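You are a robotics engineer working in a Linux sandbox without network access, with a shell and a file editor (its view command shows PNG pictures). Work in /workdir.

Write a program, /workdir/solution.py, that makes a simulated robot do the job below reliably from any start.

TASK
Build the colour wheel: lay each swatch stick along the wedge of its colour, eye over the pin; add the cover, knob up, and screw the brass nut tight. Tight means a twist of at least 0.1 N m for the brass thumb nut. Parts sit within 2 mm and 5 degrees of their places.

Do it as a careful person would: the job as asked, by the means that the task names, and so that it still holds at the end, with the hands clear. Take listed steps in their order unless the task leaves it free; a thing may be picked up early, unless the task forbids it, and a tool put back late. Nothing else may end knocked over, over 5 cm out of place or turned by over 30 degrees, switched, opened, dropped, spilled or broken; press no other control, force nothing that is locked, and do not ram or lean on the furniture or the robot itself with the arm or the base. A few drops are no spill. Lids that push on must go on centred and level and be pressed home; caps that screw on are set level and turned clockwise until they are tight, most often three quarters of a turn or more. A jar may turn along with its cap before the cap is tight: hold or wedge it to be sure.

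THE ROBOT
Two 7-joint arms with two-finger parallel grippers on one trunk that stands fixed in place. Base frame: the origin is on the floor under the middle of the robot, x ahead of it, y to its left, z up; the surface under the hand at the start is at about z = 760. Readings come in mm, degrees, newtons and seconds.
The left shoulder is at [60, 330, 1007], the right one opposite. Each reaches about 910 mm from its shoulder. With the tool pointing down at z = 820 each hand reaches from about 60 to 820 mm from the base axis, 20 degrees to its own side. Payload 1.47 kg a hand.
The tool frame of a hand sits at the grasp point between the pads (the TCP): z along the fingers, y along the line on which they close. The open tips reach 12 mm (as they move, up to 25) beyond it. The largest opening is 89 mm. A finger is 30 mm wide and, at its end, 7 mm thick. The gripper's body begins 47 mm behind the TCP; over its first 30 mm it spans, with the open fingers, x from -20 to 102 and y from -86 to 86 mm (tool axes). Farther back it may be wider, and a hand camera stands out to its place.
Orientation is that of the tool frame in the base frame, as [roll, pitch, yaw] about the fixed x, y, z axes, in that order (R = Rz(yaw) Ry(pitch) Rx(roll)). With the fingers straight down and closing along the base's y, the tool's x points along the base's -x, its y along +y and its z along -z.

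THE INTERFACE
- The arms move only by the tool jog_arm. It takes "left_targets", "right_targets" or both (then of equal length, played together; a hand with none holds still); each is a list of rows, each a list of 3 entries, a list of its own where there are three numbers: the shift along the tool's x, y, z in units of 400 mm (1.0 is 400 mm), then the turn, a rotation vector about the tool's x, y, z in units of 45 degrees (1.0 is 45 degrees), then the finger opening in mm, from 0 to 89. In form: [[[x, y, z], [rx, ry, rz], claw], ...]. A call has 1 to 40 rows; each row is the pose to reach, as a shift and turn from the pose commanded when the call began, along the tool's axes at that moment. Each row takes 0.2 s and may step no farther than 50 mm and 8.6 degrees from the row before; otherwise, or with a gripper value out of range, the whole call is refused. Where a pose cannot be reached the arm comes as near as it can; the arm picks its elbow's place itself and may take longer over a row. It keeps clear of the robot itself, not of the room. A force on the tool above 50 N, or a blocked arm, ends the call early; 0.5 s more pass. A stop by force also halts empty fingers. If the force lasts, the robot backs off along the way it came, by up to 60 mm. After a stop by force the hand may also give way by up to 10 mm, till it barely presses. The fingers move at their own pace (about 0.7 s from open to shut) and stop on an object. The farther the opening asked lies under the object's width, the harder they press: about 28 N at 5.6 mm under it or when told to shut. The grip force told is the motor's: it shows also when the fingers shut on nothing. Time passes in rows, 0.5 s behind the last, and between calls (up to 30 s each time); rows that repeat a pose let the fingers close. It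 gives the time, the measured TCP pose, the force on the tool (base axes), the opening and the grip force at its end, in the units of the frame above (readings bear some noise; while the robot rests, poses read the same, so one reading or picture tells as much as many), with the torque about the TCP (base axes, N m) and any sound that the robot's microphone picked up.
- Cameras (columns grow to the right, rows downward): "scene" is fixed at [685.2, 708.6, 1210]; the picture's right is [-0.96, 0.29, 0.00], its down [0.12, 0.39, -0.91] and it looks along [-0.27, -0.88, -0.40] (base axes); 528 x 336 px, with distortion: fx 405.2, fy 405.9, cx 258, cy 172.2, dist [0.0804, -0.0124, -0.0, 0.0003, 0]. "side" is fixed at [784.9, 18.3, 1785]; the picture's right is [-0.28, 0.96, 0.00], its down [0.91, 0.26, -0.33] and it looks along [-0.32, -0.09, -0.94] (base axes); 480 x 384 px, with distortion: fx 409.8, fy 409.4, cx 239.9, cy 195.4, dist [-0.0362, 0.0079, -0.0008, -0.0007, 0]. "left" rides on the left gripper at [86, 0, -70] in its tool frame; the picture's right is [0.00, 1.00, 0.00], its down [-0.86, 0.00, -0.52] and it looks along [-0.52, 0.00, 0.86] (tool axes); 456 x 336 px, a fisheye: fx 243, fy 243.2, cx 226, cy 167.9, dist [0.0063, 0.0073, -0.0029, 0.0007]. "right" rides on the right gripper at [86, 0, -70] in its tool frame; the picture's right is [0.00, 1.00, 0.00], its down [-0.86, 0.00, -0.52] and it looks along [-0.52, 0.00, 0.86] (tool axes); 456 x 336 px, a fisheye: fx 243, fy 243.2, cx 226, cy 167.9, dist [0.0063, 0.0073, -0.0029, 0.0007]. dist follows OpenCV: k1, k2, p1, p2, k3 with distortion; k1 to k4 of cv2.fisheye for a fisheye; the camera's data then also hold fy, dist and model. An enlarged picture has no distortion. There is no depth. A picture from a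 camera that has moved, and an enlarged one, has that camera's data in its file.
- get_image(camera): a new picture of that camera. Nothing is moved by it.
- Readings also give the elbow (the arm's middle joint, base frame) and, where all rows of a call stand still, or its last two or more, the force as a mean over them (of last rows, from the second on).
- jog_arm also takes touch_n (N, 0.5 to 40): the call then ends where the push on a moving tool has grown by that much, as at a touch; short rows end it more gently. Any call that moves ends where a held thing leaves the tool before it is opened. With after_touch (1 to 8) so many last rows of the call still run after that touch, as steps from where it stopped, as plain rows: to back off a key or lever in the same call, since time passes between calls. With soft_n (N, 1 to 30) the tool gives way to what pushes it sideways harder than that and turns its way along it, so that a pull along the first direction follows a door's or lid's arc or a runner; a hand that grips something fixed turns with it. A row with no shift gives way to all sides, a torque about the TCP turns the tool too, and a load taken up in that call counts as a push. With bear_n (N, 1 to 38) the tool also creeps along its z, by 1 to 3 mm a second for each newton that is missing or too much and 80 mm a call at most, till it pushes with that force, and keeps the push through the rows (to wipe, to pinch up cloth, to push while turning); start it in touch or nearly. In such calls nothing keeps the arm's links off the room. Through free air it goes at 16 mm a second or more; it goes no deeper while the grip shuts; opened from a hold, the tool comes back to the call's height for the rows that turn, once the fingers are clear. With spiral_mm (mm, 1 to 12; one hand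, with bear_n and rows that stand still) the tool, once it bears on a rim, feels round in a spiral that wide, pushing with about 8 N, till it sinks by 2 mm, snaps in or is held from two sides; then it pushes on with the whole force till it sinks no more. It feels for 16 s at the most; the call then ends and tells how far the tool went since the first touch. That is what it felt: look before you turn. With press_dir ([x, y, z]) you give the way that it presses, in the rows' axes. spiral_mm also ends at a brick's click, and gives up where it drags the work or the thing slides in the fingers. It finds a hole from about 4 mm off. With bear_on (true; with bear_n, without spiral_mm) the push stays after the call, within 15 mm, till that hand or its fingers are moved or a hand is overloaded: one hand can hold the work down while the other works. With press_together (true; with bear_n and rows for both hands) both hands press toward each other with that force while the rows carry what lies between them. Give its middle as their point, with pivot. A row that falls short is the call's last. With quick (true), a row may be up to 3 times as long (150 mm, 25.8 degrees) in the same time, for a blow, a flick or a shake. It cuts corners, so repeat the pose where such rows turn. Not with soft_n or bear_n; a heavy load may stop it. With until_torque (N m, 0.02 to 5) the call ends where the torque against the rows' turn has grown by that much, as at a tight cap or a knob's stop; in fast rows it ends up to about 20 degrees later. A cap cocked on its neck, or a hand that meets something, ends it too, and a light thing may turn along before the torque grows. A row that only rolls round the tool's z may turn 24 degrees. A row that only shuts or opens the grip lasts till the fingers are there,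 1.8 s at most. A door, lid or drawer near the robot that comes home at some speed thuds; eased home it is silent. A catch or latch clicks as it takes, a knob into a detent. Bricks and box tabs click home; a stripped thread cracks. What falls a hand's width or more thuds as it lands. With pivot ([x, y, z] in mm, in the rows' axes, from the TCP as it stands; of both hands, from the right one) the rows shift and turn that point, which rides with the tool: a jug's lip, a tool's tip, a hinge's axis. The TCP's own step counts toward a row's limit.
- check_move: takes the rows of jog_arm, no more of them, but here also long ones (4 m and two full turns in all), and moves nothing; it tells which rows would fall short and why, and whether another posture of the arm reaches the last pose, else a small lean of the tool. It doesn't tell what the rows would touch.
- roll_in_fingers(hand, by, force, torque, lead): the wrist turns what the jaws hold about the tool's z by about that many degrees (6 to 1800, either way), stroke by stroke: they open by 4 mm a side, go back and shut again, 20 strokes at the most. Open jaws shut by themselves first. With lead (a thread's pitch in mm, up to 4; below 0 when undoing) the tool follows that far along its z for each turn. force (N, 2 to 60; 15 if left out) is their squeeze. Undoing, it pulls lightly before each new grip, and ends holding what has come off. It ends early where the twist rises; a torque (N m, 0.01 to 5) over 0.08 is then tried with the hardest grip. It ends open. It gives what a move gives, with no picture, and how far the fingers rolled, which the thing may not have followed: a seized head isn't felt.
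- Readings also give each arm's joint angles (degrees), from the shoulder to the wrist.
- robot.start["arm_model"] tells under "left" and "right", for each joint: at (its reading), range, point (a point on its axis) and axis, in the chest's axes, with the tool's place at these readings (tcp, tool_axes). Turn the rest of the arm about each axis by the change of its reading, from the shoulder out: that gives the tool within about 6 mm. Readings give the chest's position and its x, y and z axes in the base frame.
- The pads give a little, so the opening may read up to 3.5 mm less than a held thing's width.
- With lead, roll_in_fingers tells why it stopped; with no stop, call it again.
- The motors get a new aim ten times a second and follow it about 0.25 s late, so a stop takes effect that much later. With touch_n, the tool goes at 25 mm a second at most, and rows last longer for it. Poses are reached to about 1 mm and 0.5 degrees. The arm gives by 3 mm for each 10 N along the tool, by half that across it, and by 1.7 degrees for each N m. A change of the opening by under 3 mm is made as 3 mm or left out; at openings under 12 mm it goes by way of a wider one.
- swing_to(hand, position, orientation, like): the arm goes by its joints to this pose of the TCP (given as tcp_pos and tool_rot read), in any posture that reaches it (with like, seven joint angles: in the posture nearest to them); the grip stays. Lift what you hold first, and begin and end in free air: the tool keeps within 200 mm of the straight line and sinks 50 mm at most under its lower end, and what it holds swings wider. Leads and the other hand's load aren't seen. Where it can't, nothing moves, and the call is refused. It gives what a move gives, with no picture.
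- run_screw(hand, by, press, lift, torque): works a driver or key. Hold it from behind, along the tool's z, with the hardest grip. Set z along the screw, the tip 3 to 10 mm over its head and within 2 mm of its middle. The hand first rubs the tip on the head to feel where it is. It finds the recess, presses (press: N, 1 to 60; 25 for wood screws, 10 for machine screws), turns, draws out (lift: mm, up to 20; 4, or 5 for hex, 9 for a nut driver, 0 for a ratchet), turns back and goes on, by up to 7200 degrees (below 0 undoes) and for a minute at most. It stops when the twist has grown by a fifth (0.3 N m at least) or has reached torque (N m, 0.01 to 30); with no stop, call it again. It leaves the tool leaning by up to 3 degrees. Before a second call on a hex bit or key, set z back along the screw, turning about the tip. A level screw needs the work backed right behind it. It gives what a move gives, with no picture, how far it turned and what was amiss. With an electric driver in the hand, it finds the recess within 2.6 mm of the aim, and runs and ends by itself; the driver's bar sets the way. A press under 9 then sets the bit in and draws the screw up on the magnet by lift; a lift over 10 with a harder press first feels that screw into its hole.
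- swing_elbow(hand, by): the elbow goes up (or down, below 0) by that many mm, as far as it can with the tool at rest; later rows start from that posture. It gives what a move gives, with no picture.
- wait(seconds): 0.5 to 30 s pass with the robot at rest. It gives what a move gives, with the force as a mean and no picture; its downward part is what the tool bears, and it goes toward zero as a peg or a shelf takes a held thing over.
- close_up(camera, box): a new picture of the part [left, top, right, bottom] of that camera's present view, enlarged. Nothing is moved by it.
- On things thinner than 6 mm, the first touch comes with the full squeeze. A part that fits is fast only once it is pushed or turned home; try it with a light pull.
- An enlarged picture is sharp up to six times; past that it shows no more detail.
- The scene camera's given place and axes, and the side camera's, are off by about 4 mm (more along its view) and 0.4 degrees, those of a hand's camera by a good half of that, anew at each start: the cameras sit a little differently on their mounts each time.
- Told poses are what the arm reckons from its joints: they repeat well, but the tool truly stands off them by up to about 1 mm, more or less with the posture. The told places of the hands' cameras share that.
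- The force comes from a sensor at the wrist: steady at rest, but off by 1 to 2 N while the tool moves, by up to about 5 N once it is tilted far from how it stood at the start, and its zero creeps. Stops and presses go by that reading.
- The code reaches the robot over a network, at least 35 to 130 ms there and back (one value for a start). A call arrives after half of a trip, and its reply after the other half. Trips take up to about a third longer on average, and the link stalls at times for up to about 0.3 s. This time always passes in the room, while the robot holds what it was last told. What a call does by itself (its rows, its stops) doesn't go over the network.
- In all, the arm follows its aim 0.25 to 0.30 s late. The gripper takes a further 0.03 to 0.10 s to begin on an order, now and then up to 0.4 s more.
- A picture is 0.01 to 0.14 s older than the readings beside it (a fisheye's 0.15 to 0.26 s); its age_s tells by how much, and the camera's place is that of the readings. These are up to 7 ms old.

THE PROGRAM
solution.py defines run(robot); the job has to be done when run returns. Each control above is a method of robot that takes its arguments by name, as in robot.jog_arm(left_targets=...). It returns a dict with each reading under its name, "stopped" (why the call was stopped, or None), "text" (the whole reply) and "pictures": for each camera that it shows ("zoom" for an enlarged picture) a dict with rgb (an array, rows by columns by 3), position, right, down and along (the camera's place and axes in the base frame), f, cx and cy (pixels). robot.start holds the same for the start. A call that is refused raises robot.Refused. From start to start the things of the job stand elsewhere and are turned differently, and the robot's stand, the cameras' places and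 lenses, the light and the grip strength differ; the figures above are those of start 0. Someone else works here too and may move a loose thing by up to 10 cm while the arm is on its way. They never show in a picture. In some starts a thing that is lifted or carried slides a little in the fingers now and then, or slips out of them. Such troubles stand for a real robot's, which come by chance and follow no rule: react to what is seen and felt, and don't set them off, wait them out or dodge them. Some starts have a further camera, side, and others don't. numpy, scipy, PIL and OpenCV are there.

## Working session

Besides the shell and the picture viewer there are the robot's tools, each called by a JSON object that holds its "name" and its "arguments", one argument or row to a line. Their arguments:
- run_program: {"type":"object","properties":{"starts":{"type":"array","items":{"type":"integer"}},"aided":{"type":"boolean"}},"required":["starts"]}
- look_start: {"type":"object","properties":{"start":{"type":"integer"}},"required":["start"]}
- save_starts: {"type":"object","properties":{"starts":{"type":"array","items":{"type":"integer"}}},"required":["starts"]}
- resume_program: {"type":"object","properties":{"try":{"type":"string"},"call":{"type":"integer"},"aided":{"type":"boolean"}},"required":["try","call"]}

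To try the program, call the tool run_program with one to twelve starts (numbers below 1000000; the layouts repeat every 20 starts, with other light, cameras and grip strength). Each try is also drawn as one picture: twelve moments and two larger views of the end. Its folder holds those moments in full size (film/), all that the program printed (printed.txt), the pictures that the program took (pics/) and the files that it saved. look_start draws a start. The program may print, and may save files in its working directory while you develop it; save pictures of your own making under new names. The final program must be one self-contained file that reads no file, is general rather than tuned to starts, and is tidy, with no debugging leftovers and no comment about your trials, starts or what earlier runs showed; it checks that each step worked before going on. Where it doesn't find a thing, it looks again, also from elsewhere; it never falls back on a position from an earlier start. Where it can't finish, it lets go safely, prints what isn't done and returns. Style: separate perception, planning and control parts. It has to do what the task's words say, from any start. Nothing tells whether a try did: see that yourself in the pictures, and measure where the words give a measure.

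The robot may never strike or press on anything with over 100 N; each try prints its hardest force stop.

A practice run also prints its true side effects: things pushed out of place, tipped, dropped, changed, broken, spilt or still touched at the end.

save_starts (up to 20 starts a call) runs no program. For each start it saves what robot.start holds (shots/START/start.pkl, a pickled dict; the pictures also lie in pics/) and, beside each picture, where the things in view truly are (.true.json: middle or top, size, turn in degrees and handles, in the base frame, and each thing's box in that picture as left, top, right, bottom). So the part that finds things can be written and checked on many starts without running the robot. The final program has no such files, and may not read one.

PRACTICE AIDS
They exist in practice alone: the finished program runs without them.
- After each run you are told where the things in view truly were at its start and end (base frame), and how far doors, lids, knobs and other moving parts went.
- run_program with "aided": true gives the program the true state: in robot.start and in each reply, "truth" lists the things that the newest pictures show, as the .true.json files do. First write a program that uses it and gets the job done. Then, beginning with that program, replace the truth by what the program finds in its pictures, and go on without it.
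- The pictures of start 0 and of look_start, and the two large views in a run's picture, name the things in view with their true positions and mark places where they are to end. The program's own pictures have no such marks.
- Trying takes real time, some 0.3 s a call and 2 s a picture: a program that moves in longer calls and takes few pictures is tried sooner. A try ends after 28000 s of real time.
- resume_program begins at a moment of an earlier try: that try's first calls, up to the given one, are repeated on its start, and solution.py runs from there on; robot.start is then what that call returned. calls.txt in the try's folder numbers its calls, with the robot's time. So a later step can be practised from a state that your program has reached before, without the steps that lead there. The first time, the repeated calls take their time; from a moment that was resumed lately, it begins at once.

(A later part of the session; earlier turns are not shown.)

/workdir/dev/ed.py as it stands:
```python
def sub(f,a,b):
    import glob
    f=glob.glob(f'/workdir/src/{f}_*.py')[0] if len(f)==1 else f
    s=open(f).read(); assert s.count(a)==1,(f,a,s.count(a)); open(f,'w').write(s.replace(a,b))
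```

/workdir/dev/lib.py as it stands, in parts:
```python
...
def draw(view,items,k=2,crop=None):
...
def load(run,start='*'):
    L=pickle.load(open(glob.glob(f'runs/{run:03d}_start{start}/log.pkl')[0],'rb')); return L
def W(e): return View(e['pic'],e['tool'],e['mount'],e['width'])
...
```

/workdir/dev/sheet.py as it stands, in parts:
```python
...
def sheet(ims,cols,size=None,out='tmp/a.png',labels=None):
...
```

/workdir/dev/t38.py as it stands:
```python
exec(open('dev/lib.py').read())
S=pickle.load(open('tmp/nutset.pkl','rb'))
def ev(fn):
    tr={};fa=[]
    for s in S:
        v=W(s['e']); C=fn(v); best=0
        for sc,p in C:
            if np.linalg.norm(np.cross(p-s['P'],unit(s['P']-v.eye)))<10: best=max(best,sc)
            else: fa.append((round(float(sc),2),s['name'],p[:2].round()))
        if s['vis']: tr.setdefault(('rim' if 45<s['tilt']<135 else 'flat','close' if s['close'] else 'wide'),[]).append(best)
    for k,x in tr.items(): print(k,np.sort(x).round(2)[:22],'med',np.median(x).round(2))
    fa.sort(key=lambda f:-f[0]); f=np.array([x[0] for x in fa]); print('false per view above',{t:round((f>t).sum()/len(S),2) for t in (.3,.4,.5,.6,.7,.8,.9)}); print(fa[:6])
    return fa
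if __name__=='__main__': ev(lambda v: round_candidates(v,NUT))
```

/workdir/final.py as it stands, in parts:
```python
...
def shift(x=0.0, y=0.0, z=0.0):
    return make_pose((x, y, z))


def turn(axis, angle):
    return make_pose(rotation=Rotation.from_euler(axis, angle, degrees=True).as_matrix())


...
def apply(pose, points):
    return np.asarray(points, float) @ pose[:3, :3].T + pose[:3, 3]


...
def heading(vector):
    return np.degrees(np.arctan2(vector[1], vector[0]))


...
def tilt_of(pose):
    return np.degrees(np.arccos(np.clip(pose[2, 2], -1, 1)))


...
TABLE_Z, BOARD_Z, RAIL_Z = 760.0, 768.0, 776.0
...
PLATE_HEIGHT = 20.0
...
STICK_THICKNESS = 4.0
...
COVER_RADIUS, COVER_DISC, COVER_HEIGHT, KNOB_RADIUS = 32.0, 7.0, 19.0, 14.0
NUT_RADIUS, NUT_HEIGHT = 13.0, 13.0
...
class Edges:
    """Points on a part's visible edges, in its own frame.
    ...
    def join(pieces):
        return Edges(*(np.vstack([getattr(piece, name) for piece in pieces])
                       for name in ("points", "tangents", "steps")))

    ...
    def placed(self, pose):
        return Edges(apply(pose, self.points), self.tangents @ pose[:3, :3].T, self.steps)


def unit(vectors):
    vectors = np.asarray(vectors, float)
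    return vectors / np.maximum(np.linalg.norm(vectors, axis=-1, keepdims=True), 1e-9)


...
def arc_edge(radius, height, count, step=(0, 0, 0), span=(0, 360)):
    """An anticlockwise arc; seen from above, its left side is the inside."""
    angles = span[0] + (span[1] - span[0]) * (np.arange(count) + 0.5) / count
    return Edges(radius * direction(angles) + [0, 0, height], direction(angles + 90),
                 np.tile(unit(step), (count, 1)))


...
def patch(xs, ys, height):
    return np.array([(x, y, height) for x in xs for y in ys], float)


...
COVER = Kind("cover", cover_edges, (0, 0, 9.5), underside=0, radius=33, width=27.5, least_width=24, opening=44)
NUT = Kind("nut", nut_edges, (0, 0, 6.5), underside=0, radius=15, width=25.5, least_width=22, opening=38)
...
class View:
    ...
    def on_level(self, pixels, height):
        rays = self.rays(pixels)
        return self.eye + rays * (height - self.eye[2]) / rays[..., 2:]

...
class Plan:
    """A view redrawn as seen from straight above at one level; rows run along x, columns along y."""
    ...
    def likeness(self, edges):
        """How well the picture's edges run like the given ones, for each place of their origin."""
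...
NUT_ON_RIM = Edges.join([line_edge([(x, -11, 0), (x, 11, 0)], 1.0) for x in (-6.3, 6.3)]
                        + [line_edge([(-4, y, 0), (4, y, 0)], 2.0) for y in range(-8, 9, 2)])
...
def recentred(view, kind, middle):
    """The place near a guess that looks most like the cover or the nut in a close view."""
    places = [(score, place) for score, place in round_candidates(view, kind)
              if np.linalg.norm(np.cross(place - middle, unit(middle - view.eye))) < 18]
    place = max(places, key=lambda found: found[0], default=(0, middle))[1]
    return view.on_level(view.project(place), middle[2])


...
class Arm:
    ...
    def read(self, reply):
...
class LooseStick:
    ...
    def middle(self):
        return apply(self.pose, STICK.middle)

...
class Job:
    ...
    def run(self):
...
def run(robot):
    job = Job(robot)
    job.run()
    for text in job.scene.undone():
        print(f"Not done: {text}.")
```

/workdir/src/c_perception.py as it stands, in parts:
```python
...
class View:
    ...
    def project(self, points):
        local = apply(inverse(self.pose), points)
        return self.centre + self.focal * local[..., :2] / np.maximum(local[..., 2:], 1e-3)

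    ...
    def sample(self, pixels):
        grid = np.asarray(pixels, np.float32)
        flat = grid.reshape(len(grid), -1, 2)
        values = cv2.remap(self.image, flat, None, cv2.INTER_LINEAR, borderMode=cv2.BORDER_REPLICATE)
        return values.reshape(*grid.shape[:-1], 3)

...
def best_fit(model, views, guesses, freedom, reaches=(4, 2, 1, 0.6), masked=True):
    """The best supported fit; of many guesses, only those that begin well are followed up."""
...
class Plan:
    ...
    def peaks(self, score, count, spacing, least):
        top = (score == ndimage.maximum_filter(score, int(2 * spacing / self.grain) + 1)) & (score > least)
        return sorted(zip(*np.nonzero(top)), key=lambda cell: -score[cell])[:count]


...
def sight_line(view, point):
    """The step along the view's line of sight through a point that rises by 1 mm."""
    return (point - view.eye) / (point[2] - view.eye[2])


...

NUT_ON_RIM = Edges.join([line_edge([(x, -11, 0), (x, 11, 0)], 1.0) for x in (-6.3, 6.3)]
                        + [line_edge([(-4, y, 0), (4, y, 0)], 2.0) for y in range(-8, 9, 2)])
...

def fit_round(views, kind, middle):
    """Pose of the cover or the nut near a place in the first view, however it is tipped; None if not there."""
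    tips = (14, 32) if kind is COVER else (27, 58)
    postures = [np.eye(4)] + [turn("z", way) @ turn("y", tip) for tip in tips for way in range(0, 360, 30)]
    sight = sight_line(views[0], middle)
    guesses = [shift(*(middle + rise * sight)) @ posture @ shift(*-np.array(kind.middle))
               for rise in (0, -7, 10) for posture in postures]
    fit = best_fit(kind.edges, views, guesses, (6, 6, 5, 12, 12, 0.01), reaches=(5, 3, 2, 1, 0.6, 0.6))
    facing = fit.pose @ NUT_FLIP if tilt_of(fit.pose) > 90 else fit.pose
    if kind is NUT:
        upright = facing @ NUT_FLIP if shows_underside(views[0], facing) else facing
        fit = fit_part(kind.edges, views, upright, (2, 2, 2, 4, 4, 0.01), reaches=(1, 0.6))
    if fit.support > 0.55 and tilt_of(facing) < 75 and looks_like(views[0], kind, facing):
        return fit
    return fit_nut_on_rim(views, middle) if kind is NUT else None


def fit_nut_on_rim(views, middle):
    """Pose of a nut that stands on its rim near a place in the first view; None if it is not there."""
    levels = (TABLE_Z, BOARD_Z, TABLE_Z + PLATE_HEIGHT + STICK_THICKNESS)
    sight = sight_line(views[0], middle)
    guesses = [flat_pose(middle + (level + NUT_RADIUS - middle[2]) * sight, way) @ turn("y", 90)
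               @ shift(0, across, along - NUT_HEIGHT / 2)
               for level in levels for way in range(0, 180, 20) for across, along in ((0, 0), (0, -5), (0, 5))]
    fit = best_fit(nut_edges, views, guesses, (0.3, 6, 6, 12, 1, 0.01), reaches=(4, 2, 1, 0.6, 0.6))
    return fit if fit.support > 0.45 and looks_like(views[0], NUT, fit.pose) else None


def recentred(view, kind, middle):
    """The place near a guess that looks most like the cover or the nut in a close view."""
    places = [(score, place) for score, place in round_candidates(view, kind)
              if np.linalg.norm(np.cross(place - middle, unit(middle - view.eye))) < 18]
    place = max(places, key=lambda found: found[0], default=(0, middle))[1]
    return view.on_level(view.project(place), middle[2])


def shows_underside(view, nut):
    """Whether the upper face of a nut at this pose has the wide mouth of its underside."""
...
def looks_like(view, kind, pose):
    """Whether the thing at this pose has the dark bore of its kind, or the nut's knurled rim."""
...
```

View /workdir/tmp/a.png

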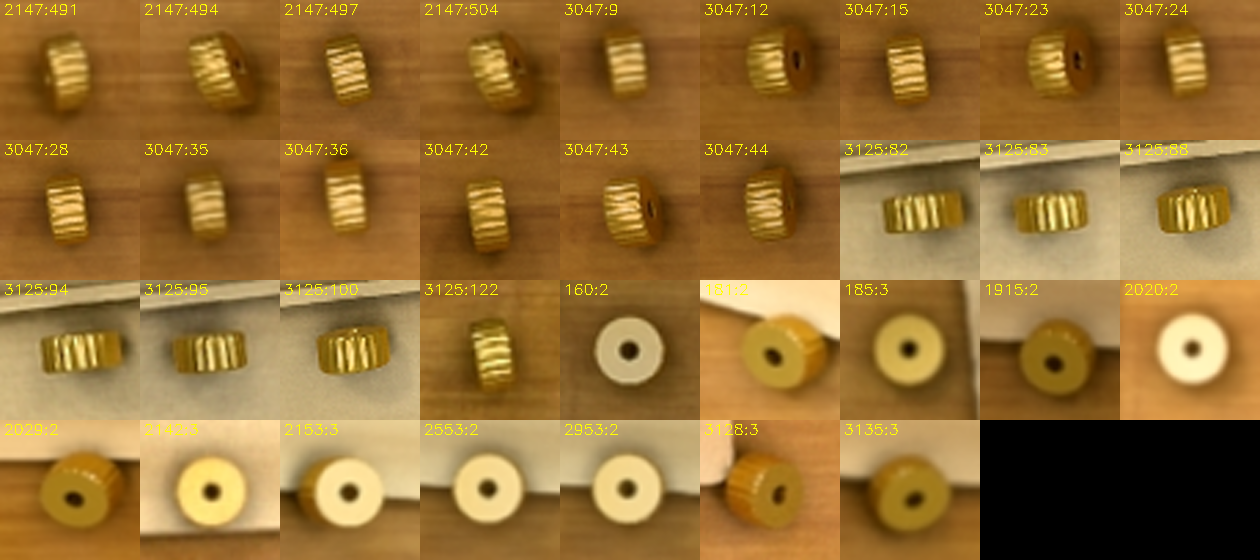

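```bash
cd /workdir && cat > dev/t39.py <<'EOF'
exec(open('dev/t38.py').read().split("if __name__")[0])
import os
if not os.path.exists('tmp/plans.pkl'):
    P={}
    for s in S:
        v=W(s['e']); plan=Plan(v,BOARD_Z+NUT_HEIGHT-2)
        flat=plan.likeness(Edges.join([arc_edge(12,0,36),arc_edge(3.6,0,24)]))
        rim=np.max([plan.likeness(NUT_ON_RIM.placed(turn("z",yaw))) for yaw in range(0,180,10)],axis=0)
        P[s['name']]=(plan.image.astype(np.float16),plan.seen,flat.astype(np.float16),rim.astype(np.float16),plan.points[0,0])
    pickle.dump(P,open('tmp/plans.pkl','wb'))
P=pickle.load(open('tmp/plans.pkl','rb'))
def ev2(fn,least=0.3,show=0):
    tr={};fa=[]
    for s in S:
        v=W(s['e']); im,seen,flat,rim,o=P[s['name']]; im=im.astype(np.float32); score=fn(im,seen,flat.astype(np.float32),rim.astype(np.float32)); best=0
        top=(score==ndimage.maximum_filter(score,21))&(score>least)
        for c in zip(*np.nonzero(top)):
            p=o+[*c,0]; sc=score[c]
            if np.linalg.norm(np.cross(p-s['P'],unit(s['P']-v.eye)))<11: best=max(best,sc)
            else: fa.append((round(float(sc),2),s['name'],c))
        if s['vis']: tr.setdefault(('rim' if 45<s['tilt']<135 else 'flat','close' if s['close'] else 'wide'),[]).append(best)
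    for k,x in tr.items(): print(k,np.sort(x).round(2)[:16],'med',np.median(x).round(2))
    fa.sort(key=lambda f:-f[0]); f=np.array([x[0] for x in fa]); print('false per view above',{t:float(round((f>t).sum()/len(S),2)) for t in (.3,.4,.5,.6,.7,.8,.9,1,1.2)})
    if show: sheet([cv2.getRectSubPix(P[n][0].astype(np.uint8),(51,51),(float(c[1]),float(c[0]))) for _,n,c in fa[:36*show:show]],9,140,labels=[str(x[0]) for x in fa[:36*show:show]])
def brassy(im):
    r,g,b=np.moveaxis(cv2.blur(im,(2,2)),2,0); return (b<0.9*r)&(g-b>0.4*(r-b))&(g<1.08*r)
def knurl(im,seen,flat,rim):
    level=np.log(im[...,1]+8); fine=level-ndimage.gaussian_filter(level,1.2)
    e=np.sqrt(ndimage.gaussian_filter(fine**2,1.0))
    return 20*ndimage.gaussian_filter(ndimage.minimum_filter(e*seen,7),1)*(ndimage.uniform_filter(brassy(im).astype(np.float32),13)>0.9)
if __name__=='__main__': ev2(knurl,0.2,show=3)
EOF
time python dev/t39.py
```

```text
bash:  7804 Killed                     python dev/t39.py

real	3m54.093s
user	3m15.641s
sys	0m16.368s
```

View /workdir/tmp/a.png

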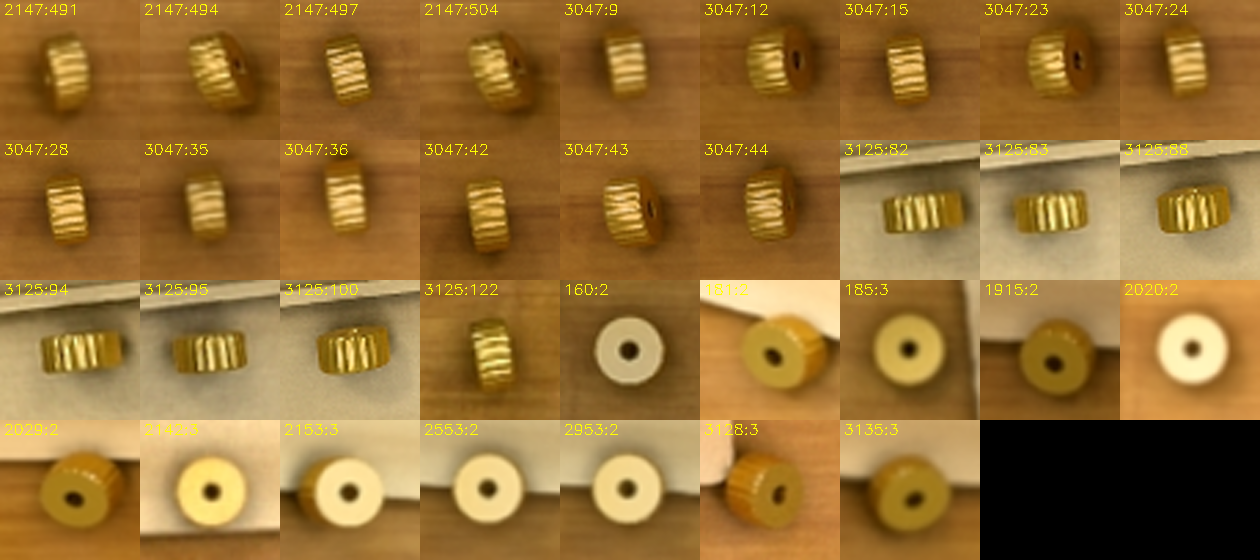

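```bash
cd /workdir && rm -f tmp/plans.pkl; mkdir -p tmp/pl; python - <<'EOF'
s=open('dev/t39.py').read()
a=s.index("if not os.path"); b=s.index("def ev2")
s=s[:a]+'''S=[s for k,s in enumerate(S) if 45<s['tilt']<135 or k%3==0 or s['name'][:-2] in ('031_start34',)]
class PP:
    def __getitem__(self,n): return pickle.load(open('tmp/pl/'+n,'rb'))
P=PP()
for s in S:
    if not os.path.exists('tmp/pl/'+s['name']):
        v=W(s['e']); plan=Plan(v,BOARD_Z+NUT_HEIGHT-2)
        flat=plan.likeness(Edges.join([arc_edge(12,0,36),arc_edge(3.6,0,24)]))
        rim=np.max([plan.likeness(NUT_ON_RIM.placed(turn("z",yaw))) for yaw in range(0,180,10)],axis=0)
        pickle.dump((plan.image.round().astype(np.uint8),plan.seen,flat.astype(np.float16),rim.astype(np.float16),plan.points[0,0].copy()),open('tmp/pl/'+s['name'],'wb'))
'''+s[b:]
open('dev/t39.py','w').write(s)
EOF
time python dev/t39.py; free -m | head -2; df -h /workdir | tail -1
```

```text
('flat', 'wide') [0.   0.59 0.67 0.67 0.68 0.71 0.72 0.74 0.8  0.96 1.06 1.07 1.11 1.12 1.16 1.19] med 1.2
('flat', 'close') [0.   0.   0.   3.01] med 0.0
('rim', 'wide') [1.54 1.56 1.69 1.75 1.79 1.82 1.84 2.32 2.55 2.58 3.07 3.14 3.39 3.6 ] med 2.08
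('rim', 'close') [2.32 2.34 2.4  2.65 2.66 2.68 3.21 3.23] med 2.66
false per view above {0.3: 135.24, 0.4: 87.34, 0.5: 64.16, 0.6: 50.34, 0.7: 39.5, 0.8: 31.05, 0.9: 24.76, 1: 20.28, 1.2: 12.86}
               total        used        free      shared  buff/cache   available
Mem:            3984         375        3118          13         719        3609
/dev/vda        252G   11G   72G  13% /
real	1m13.003s
user	1m11.476s
sys	0m1.222s
```

View /workdir/tmp/a.png

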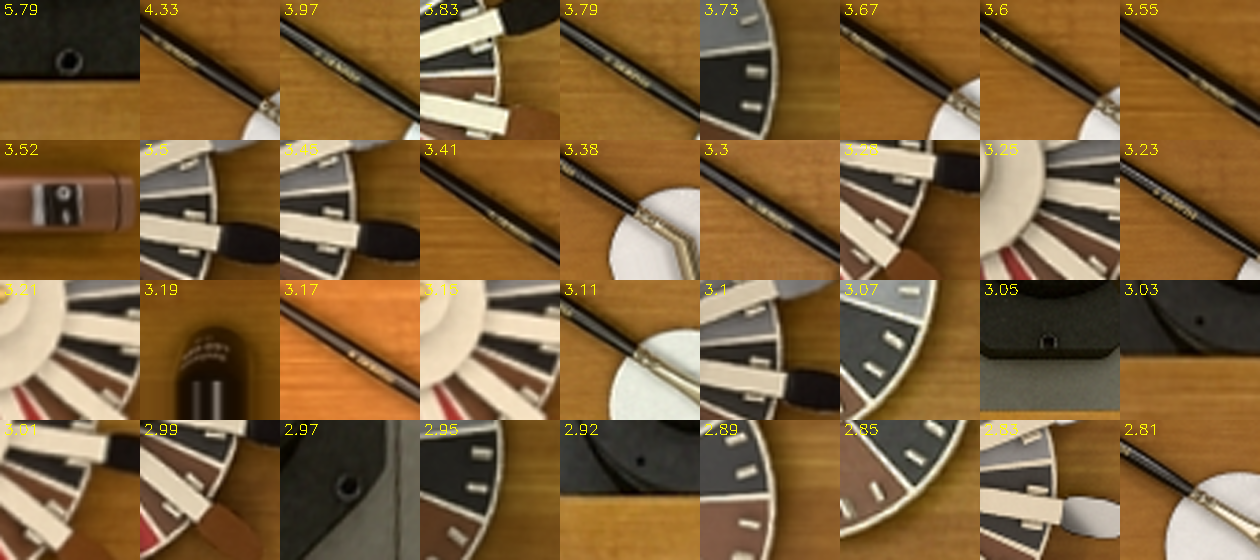

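```bash
cd /workdir && cat > tmp/t.py <<'EOF'
exec(open('dev/t39.py').read().split("if __name__")[0])
def golden(im):
    r,g,b=np.moveaxis(ndimage.uniform_filter(im,(3,3,1)),2,0); return (g-b>0.18*g+12)&(g-b>0.48*(r-b))&(g<1.05*r)
def knurl(im,seen,flat,rim):
    level=np.log(im[...,1]+8); fine=level-ndimage.gaussian_filter(level,1.2)
    e=np.sqrt(ndimage.gaussian_filter(fine**2,1.0))
    return 10*ndimage.gaussian_filter(ndimage.minimum_filter(e*seen,7),1)*(ndimage.uniform_filter(golden(im).astype(np.float32),13)>0.95)
ev2(knurl,0.3,show=2)
def flatf(im,seen,flat,rim):
    level=np.log(im+8); hole=ndimage.gaussian_filter(level[...,0],2); face=ndimage.gaussian_filter(level[...,0],6)
    yellow=ndimage.gaussian_filter(level[...,1]-level[...,2],6)>0.2
    return (flat+np.clip(face-hole,-0.5,0.4))*yellow
ev2(flatf,0.45)
EOF
time python tmp/t.py
```

```text
Traceback (most recent call last):
  File "/workdir/tmp/t.py", line 1, in <module>
    exec(open('dev/t39.py').read().split("if __name__")[0])
    ~~~~^^^^^^^^^^^^^^^^^^^^^^^^^^^^^^^^^^^^^^^^^^^^^^^^^^^
  File "<string>", line 1
    exec(open('dev/t38.py').read().split("
                                         ^
SyntaxError: unterminated string literal (detected at line 1)

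real	0m0.052s
user	0m0.052s
sys	0m0.000s
```

View /workdir/tmp/a.png

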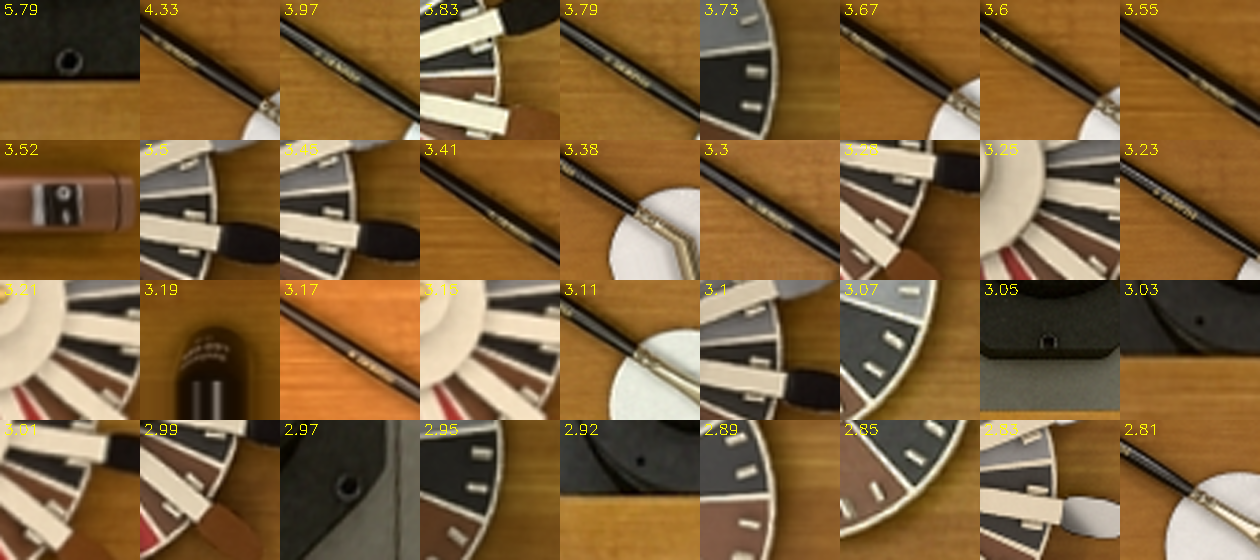

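```bash
cd /workdir && sed -i '1s/.*/exec(open("dev\/t39.py").read().rsplit("if __name__",1)[0])/' tmp/t.py && time python tmp/t.py
```

```text
('flat', 'wide') [0.   0.   0.   0.32 0.33 0.34 0.34 0.34 0.35 0.36 0.37 0.4  0.48 0.53 0.54 0.55] med 0.57
('flat', 'close') [0.  0.  0.  1.5] med 0.0
('rim', 'wide') [0.77 0.78 0.84 0.88 0.9  0.91 0.92 1.16 1.16 1.2  1.53 1.57 1.7  1.8 ] med 1.04
('rim', 'close') [1.16 1.17 1.2  1.33 1.33 1.34 1.61 1.62] med 1.33
false per view above {0.3: 20.27, 0.4: 9.0, 0.5: 3.96, 0.6: 1.18, 0.7: 0.34, 0.8: 0.12, 0.9: 0.04, 1: 0.02, 1.2: 0.0}
('flat', 'wide') [0.63 0.63 0.81 0.95 1.03 1.13 1.14 1.17 1.18 1.18 1.28 1.3  1.34 1.34 1.35 1.36] med 1.36
('flat', 'close') [1.32 1.37 1.37 1.38] med 1.37
('rim', 'wide') [0.   0.   0.   0.   0.   0.   0.   0.45 0.46 0.47 0.6  0.6  0.75 0.81] med 0.23
('rim', 'close') [0.   0.   0.   0.   0.   0.   0.   0.58] med 0.0
false per view above {0.3: 25.15, 0.4: 25.15, 0.5: 16.64, 0.6: 6.92, 0.7: 2.96, 0.8: 1.19, 0.9: 0.51, 1: 0.2, 1.2: 0.05}
real	0m12.463s
user	0m11.827s
sys	0m0.712s
```

```bash
cd /workdir && cat > tmp/t2.py <<'EOF'
exec(open("dev/t39.py").read().rsplit("if __name__",1)[0])
def score(im,seen,flat,rim,pen=0.3):
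    red,green,blue=np.moveaxis(ndimage.uniform_filter(im,(3,3,1)),2,0)
    golden=(green-blue>0.18*green+12)&(green-blue>0.48*(red-blue))&(green<1.05*red)
    gold=ndimage.uniform_filter(golden.astype(np.float32),13)
    level=np.log(im[...,1]+8)
    hole=ndimage.gaussian_filter(level,2); face=ndimage.gaussian_filter(level,6)
    f=flat+np.clip(face-hole,-0.5,0.4)-pen*(1-gold)
    fine=level-ndimage.gaussian_filter(level,1.2)
    e=np.sqrt(ndimage.gaussian_filter(fine**2,1.0))
    k=10*ndimage.gaussian_filter(ndimage.minimum_filter(e*seen,7),1)*(gold>0.95)
    return np.maximum(f,1.4*np.tanh(k))
ev2(score,0.45,show=1)
ev2(lambda *a:score(*a,pen=0.5),0.45)
EOF
time python tmp/t2.py
```

```text
('flat', 'wide') [0.64 0.65 0.83 1.01 1.03 1.13 1.16 1.17 1.17 1.18 1.2  1.23 1.3  1.34 1.34 1.35] med 1.36
('flat', 'close') [1.3  1.34 1.34 1.38] med 1.34
('rim', 'wide') [0.91 0.92 0.96 0.99 1.   1.01 1.02 1.15 1.15 1.17 1.28 1.28 1.31 1.33] med 1.08
('rim', 'close') [1.15 1.15 1.17 1.22 1.22 1.22 1.29 1.29] med 1.22
false per view above {0.3: 23.44, 0.4: 23.44, 0.5: 15.5, 0.6: 7.87, 0.7: 3.11, 0.8: 1.05, 0.9: 0.5, 1: 0.11, 1.2: 0.0}
('flat', 'wide') [0.64 0.65 0.83 1.01 1.02 1.03 1.13 1.16 1.17 1.18 1.2  1.2  1.3  1.34 1.34 1.34] med 1.35
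('flat', 'close') [1.28 1.31 1.32 1.38] med 1.31
('rim', 'wide') [0.91 0.92 0.96 0.99 1.   1.01 1.02 1.15 1.15 1.17 1.28 1.28 1.31 1.33] med 1.08
('rim', 'close') [1.15 1.15 1.17 1.22 1.22 1.22 1.29 1.29] med 1.22
false per view above {0.3: 19.42, 0.4: 19.42, 0.5: 13.2, 0.6: 6.54, 0.7: 2.73, 0.8: 0.75, 0.9: 0.24, 1: 0.06, 1.2: 0.0}
real	0m19.099s
user	0m18.107s
sys	0m0.589s
```

View /workdir/tmp/a.png

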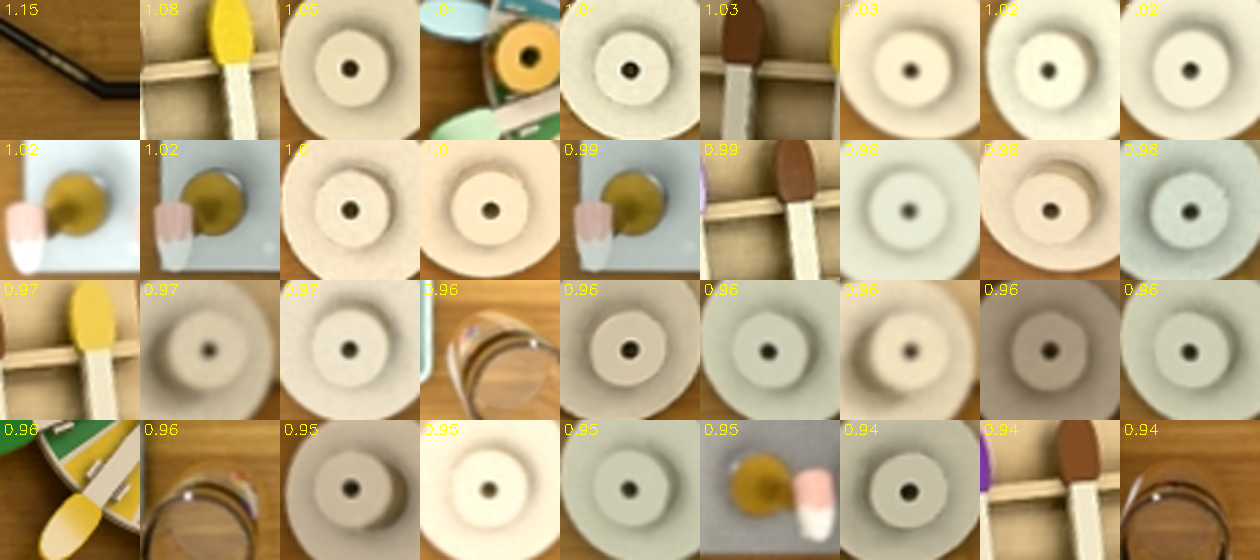

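```bash
cd /workdir && cat > tmp/e.py <<'EOF'
exec(open('dev/ed.py').read())
s=open('src/c_perception.py').read()
a=s.index('NUT_ON_RIM = Edges'); b=s.index('def fit_round(')
s=s[:a]+'''def cover_candidates(view):
    places = []
    for height in (BOARD_Z + COVER_DISC, BOARD_Z + 26):
        plan = Plan(view, height)
        score = plan.likeness(Edges.join([arc_edge(radius, 0, 72) for radius in (31.7, 30.7)]))
        places += [(score[cell], plan.points[cell] + [0, 0, 2.5]) for cell in plan.peaks(score, 3, 10, 0.4)]
    return places


def nut_candidates(view):
    """From above, a nut shows as a golden ring round a dark bore or, on its rim, as golden ridges."""
    plan = Plan(view, BOARD_Z + NUT_HEIGHT - 2)
    red, green, blue = np.moveaxis(cv2.blur(plan.image, (3, 3)), 2, 0)
    golden = (green - blue > np.maximum(0.18 * green + 12, 0.48 * (red - blue))) & (green < 1.05 * red)
    gold = cv2.blur(golden.astype(np.float32), (13, 13))
    level = np.log(plan.image[..., 1] + 8)
    bore = np.clip(ndimage.gaussian_filter(level, 6) - ndimage.gaussian_filter(level, 2), -0.5, 0.4)
    ring = plan.likeness(Edges.join([arc_edge(12, 0, 36), arc_edge(3.6, 0, 24)])) + bore - 0.5 * (1 - gold)
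    ripple = np.sqrt(ndimage.gaussian_filter((level - ndimage.gaussian_filter(level, 1.2)) ** 2, 1))
    ridges = ndimage.gaussian_filter(ndimage.minimum_filter(ripple * plan.seen, 7), 1) * (gold > 0.95)
    score = np.maximum(ring, 1.4 * np.tanh(10 * ridges))
    return [(score[cell], plan.points[cell] - [0, 0, 6.5]) for cell in plan.peaks(score, 8, 10, 0.45)]


def round_candidates(view, kind):
    """Places in a view that may be the middle of the cover or the nut, each with a score."""
    return cover_candidates(view) if kind is COVER else nut_candidates(view)


'''+s[b:]
open('src/c_perception.py','w').write(s)
EOF
python tmp/e.py; cat >> tmp/t2.py <<'EOF'
EOF
cat > tmp/s.py <<'EOF'
exec(open("dev/t39.py").read().rsplit("if __name__",1)[0])
ims=[]
for s in S:
    v=W(s['e'])
    for sc,p in nut_candidates(v):
        if sc>0.95 and np.linalg.norm(np.cross(p-s['P'],unit(s['P']-v.eye)))>11:
            print(s['name'],round(sc,2),p.round())
            g=np.arange(-90,90.1,0.6); pts=np.stack(np.broadcast_arrays(g[:,None],g[None],6.0),-1)+p
            ims.append(v.sample(v.project(pts)).astype(np.uint8))
sheet(ims[:12],6,210)
EOF
python tmp/s.py
```

```text
016_start0:3 1.15 [ 792. -245.  772.]
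018_start1:3 0.96 [ 873. -334.  772.]
019_start13:1 1.03 [ 559. -221.  772.]
019_start7:0 1.02 [796.  89. 772.]
019_start7:3 0.96 [ 547. -237.  772.]
021_start53:0 0.99 [794. 142. 772.]
027_start55:2 0.95 [743.  35. 772.]
029_start53:0 1.02 [794. 141. 772.]
030_start47:2 1.03 [ 600. -116.  772.]
030_start47:15 0.96 [644. -99. 772.]
031_start21:2 0.96 [ 873. -321.  772.]
031_start25:3 1.08 [ 612. -261.  772.]
031_start25:3 0.99 [ 617. -302.  772.]
```

View /workdir/tmp/a.png

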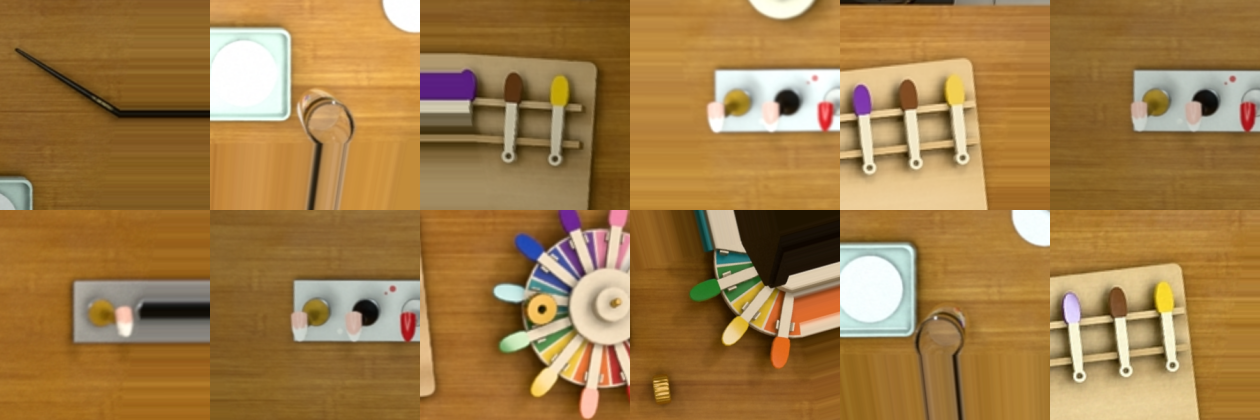

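```bash
cd /workdir && cat > dev/t40.py <<'EOF'
exec(open('dev/lib.py').read())
import os,time
if not os.path.exists('tmp/rimset.pkl'):
    R=[]
    L=load(30,47); R+=[([L[i] for i in idx],(708,-161,773.)) for idx in ([16],[59],[101],[131],[143],[144],[143,144],[16,144],[131,101],[59,101])]
    L=load(31,25); R+=[([L[i] for i in idx],(551,-186,773.)) for idx in ([129],[130],[129,130],[173],[174],[173,174])]+[([L[i] for i in idx],(680,-407,781.)) for idx in ([102],[103],[102,103])]
    pickle.dump(R,open('tmp/rimset.pkl','wb'))
R=pickle.load(open('tmp/rimset.pkl','rb'))
rng=np.random.default_rng(0); ims=[]
for es,P in R:
    P=np.array(P); vs=[W(e) for e in es]; g=P+[*rng.uniform(-8,8,2),0]; g=vs[0].on_level(vs[0].project(g),772.5); t=time.time()
    m=recentred(vs[0],NUT,g); f=fit_round(vs,NUT,m)
    print(len(vs),(m-P).round(),f and ('%.2f'%f.support,(apply(f.pose,NUT.middle)-P).round(1),round(tilt_of(f.pose)),round(heading(f.pose[:3,2]))%180),'%.1fs'%(time.time()-t))
    if len(vs)==1: ims.append(draw(vs[0],[(nut_edges,f.pose)] if f else [],k=2,crop=(P,24)))
sheet(ims,6,220)
EOF
python dev/t40.py
```

```text
1 [-5. -0. -0.] ('0.50', array([-4.3, -1.6, -0. ]), 90, 102) 1.7s
1 [-5. -3. -0.] ('0.48', array([-4.6, -1.9,  0. ]), 90, 102) 1.3s
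1 [-6.  1. -0.] ('0.60', array([-4. , -1.5, -0. ]), 90, 100) 1.2s
1 [-5. -1. -0.] ('0.48', array([-3.9, -1.5, -0. ]), 90, 102) 1.3s
1 [-6.  1. -0.] None 1.3s
1 [ 6.  0. -0.] ('0.49', array([6. , 0.3, 0. ]), 90, 102) 1.2s
2 [-6.  1. -0.] None 3.3s
2 [-5. -0. -0.] None 3.8s
2 [-5. -1. -0.] ('0.50', array([-4. , -1.5, -0. ]), 90, 100) 2.6s
2 [-5. -3. -0.] ('0.55', array([-4. , -1.5,  0. ]), 90, 101) 2.1s
1 [-4.  1. -0.] ('0.62', array([-2.5, -0.7, -0. ]), 90, 103) 1.2s
1 [-5. -2. -0.] ('0.47', array([-5.4, -4.8,  0. ]), 90, 11) 1.3s
2 [-4.  1. -0.] None 2.4s
1 [-4.  1. -0.] None 1.6s
1 [-5. -1. -0.] ('0.53', array([-5. , -1.1, -0. ]), 90, 98) 1.3s
2 [-4.  1. -0.] None 2.3s
1 [-0.  1. -8.] ('0.81', array([0.6, 0.9, 0.1]), 90, 7) 1.4s
1 [ 2. -3. -8.] ('0.84', array([ 0.9, -0. ,  0.1]), 90, 7) 1.6s
2 [-0.  1. -8.] ('0.81', array([ 0.7,  0.4, -0.1]), 90, 6) 3.3s
```

View /workdir/tmp/a.png

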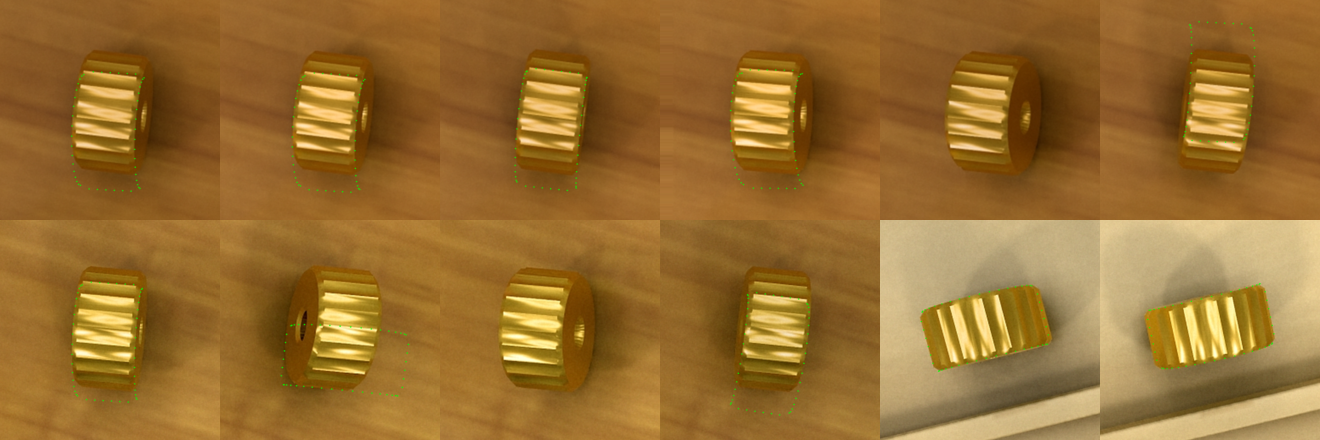

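```bash
cd /workdir && cat > tmp/e.py <<'EOF'
exec(open('dev/ed.py').read())
s=open('src/c_perception.py').read()
a=s.index('def fit_nut_on_rim('); b=s.index('def recentred(')
s=s[:a]+'''def fit_nut_on_rim(views, middle):
    """Pose of a nut that stands on its rim near a place in the first view; None if it is not there."""
    levels = (TABLE_Z, BOARD_Z, TABLE_Z + PLATE_HEIGHT + STICK_THICKNESS)
    sight = sight_line(views[0], middle)
    on_rim = turn("z", ridge_heading(views[0], middle)) @ turn("y", 90) @ shift(z=-NUT_HEIGHT / 2)
    guesses = [shift(*(middle + (level + NUT_RADIUS - middle[2]) * sight)) @ on_rim @ shift(0, across, along)
               for level in levels for across in np.arange(-7.5, 8, 2.5) for along in range(-6, 7, 3)]
    fit = best_fit(nut_edges, views, guesses, (0.3, 4, 4, 8, 1, 0.01), reaches=(2, 1.2, 0.8, 0.6, 0.6))
    return fit if fit.support > 0.5 and looks_like(views[0], NUT, fit.pose) else None


def ridge_heading(view, point):
    """The level direction in which the stripes round a point run."""
    offsets = np.arange(-5.0, 5.1, 0.25)
    shades = view.sample(view.project(point + patch(offsets, offsets, 0))).sum(axis=1).reshape(len(offsets), -1)
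    along_x, along_y = np.gradient(shades)
    return np.degrees(np.angle(np.sum((along_x + 1j * along_y) ** 2))) / 2 + 90


'''+s[b:]
open('src/c_perception.py','w').write(s)
EOF
python tmp/e.py; python dev/t40.py
```

```text
1 [-5. -0. -0.] ('0.81', array([-0.1, -0.9, -0. ]), 90, 98) 1.7s
1 [-5. -3. -0.] ('0.80', array([-0.3, -1.2, -0. ]), 90, 98) 1.8s
1 [-6.  1. -0.] ('0.78', array([-0.4, -1. ,  0. ]), 90, 98) 1.7s
1 [-5. -1. -0.] ('0.83', array([-0.5, -0.9, -0. ]), 90, 99) 1.8s
1 [-6.  1. -0.] ('0.52', array([-0.5, -1.3,  0.1]), 90, 98) 2.3s
1 [ 6.  0. -0.] ('0.77', array([-0. , -0.8,  0. ]), 90, 99) 2.1s
2 [-6.  1. -0.] ('0.55', array([-0.4, -1.1, -0.4]), 90, 98) 4.0s
2 [-5. -0. -0.] ('0.78', array([-0.1, -0.9, -0. ]), 90, 98) 3.5s
2 [-5. -1. -0.] ('0.79', array([-0.5, -1. ,  0.1]), 90, 99) 3.5s
2 [-5. -3. -0.] ('0.74', array([-0.3, -1.1, -0.1]), 90, 98) 3.6s
1 [-4.  1. -0.] ('0.73', array([ 0.6, -0.1,  0. ]), 90, 101) 2.1s
1 [-5. -2. -0.] ('0.61', array([0.4, 0.1, 0.1]), 90, 101) 2.3s
2 [-4.  1. -0.] ('0.75', array([ 0.3, -0.1, -0.2]), 90, 101) 3.7s
1 [-4.  1. -0.] None 2.1s
1 [-5. -1. -0.] ('0.68', array([-0.1, -0.2,  0. ]), 90, 101) 1.9s
2 [-4.  1. -0.] ('0.55', array([0.1, 0. , 0.5]), 90, 101) 3.5s
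1 [-0.  1. -8.] ('0.82', array([0.5, 1. , 0. ]), 90, 7) 1.8s
1 [ 2. -3. -8.] ('0.82', array([ 0.9, -0.1,  0. ]), 90, 7) 1.3s
2 [-0.  1. -8.] ('0.81', array([ 0.7,  0.4, -0.1]), 90, 6) 2.7s
```

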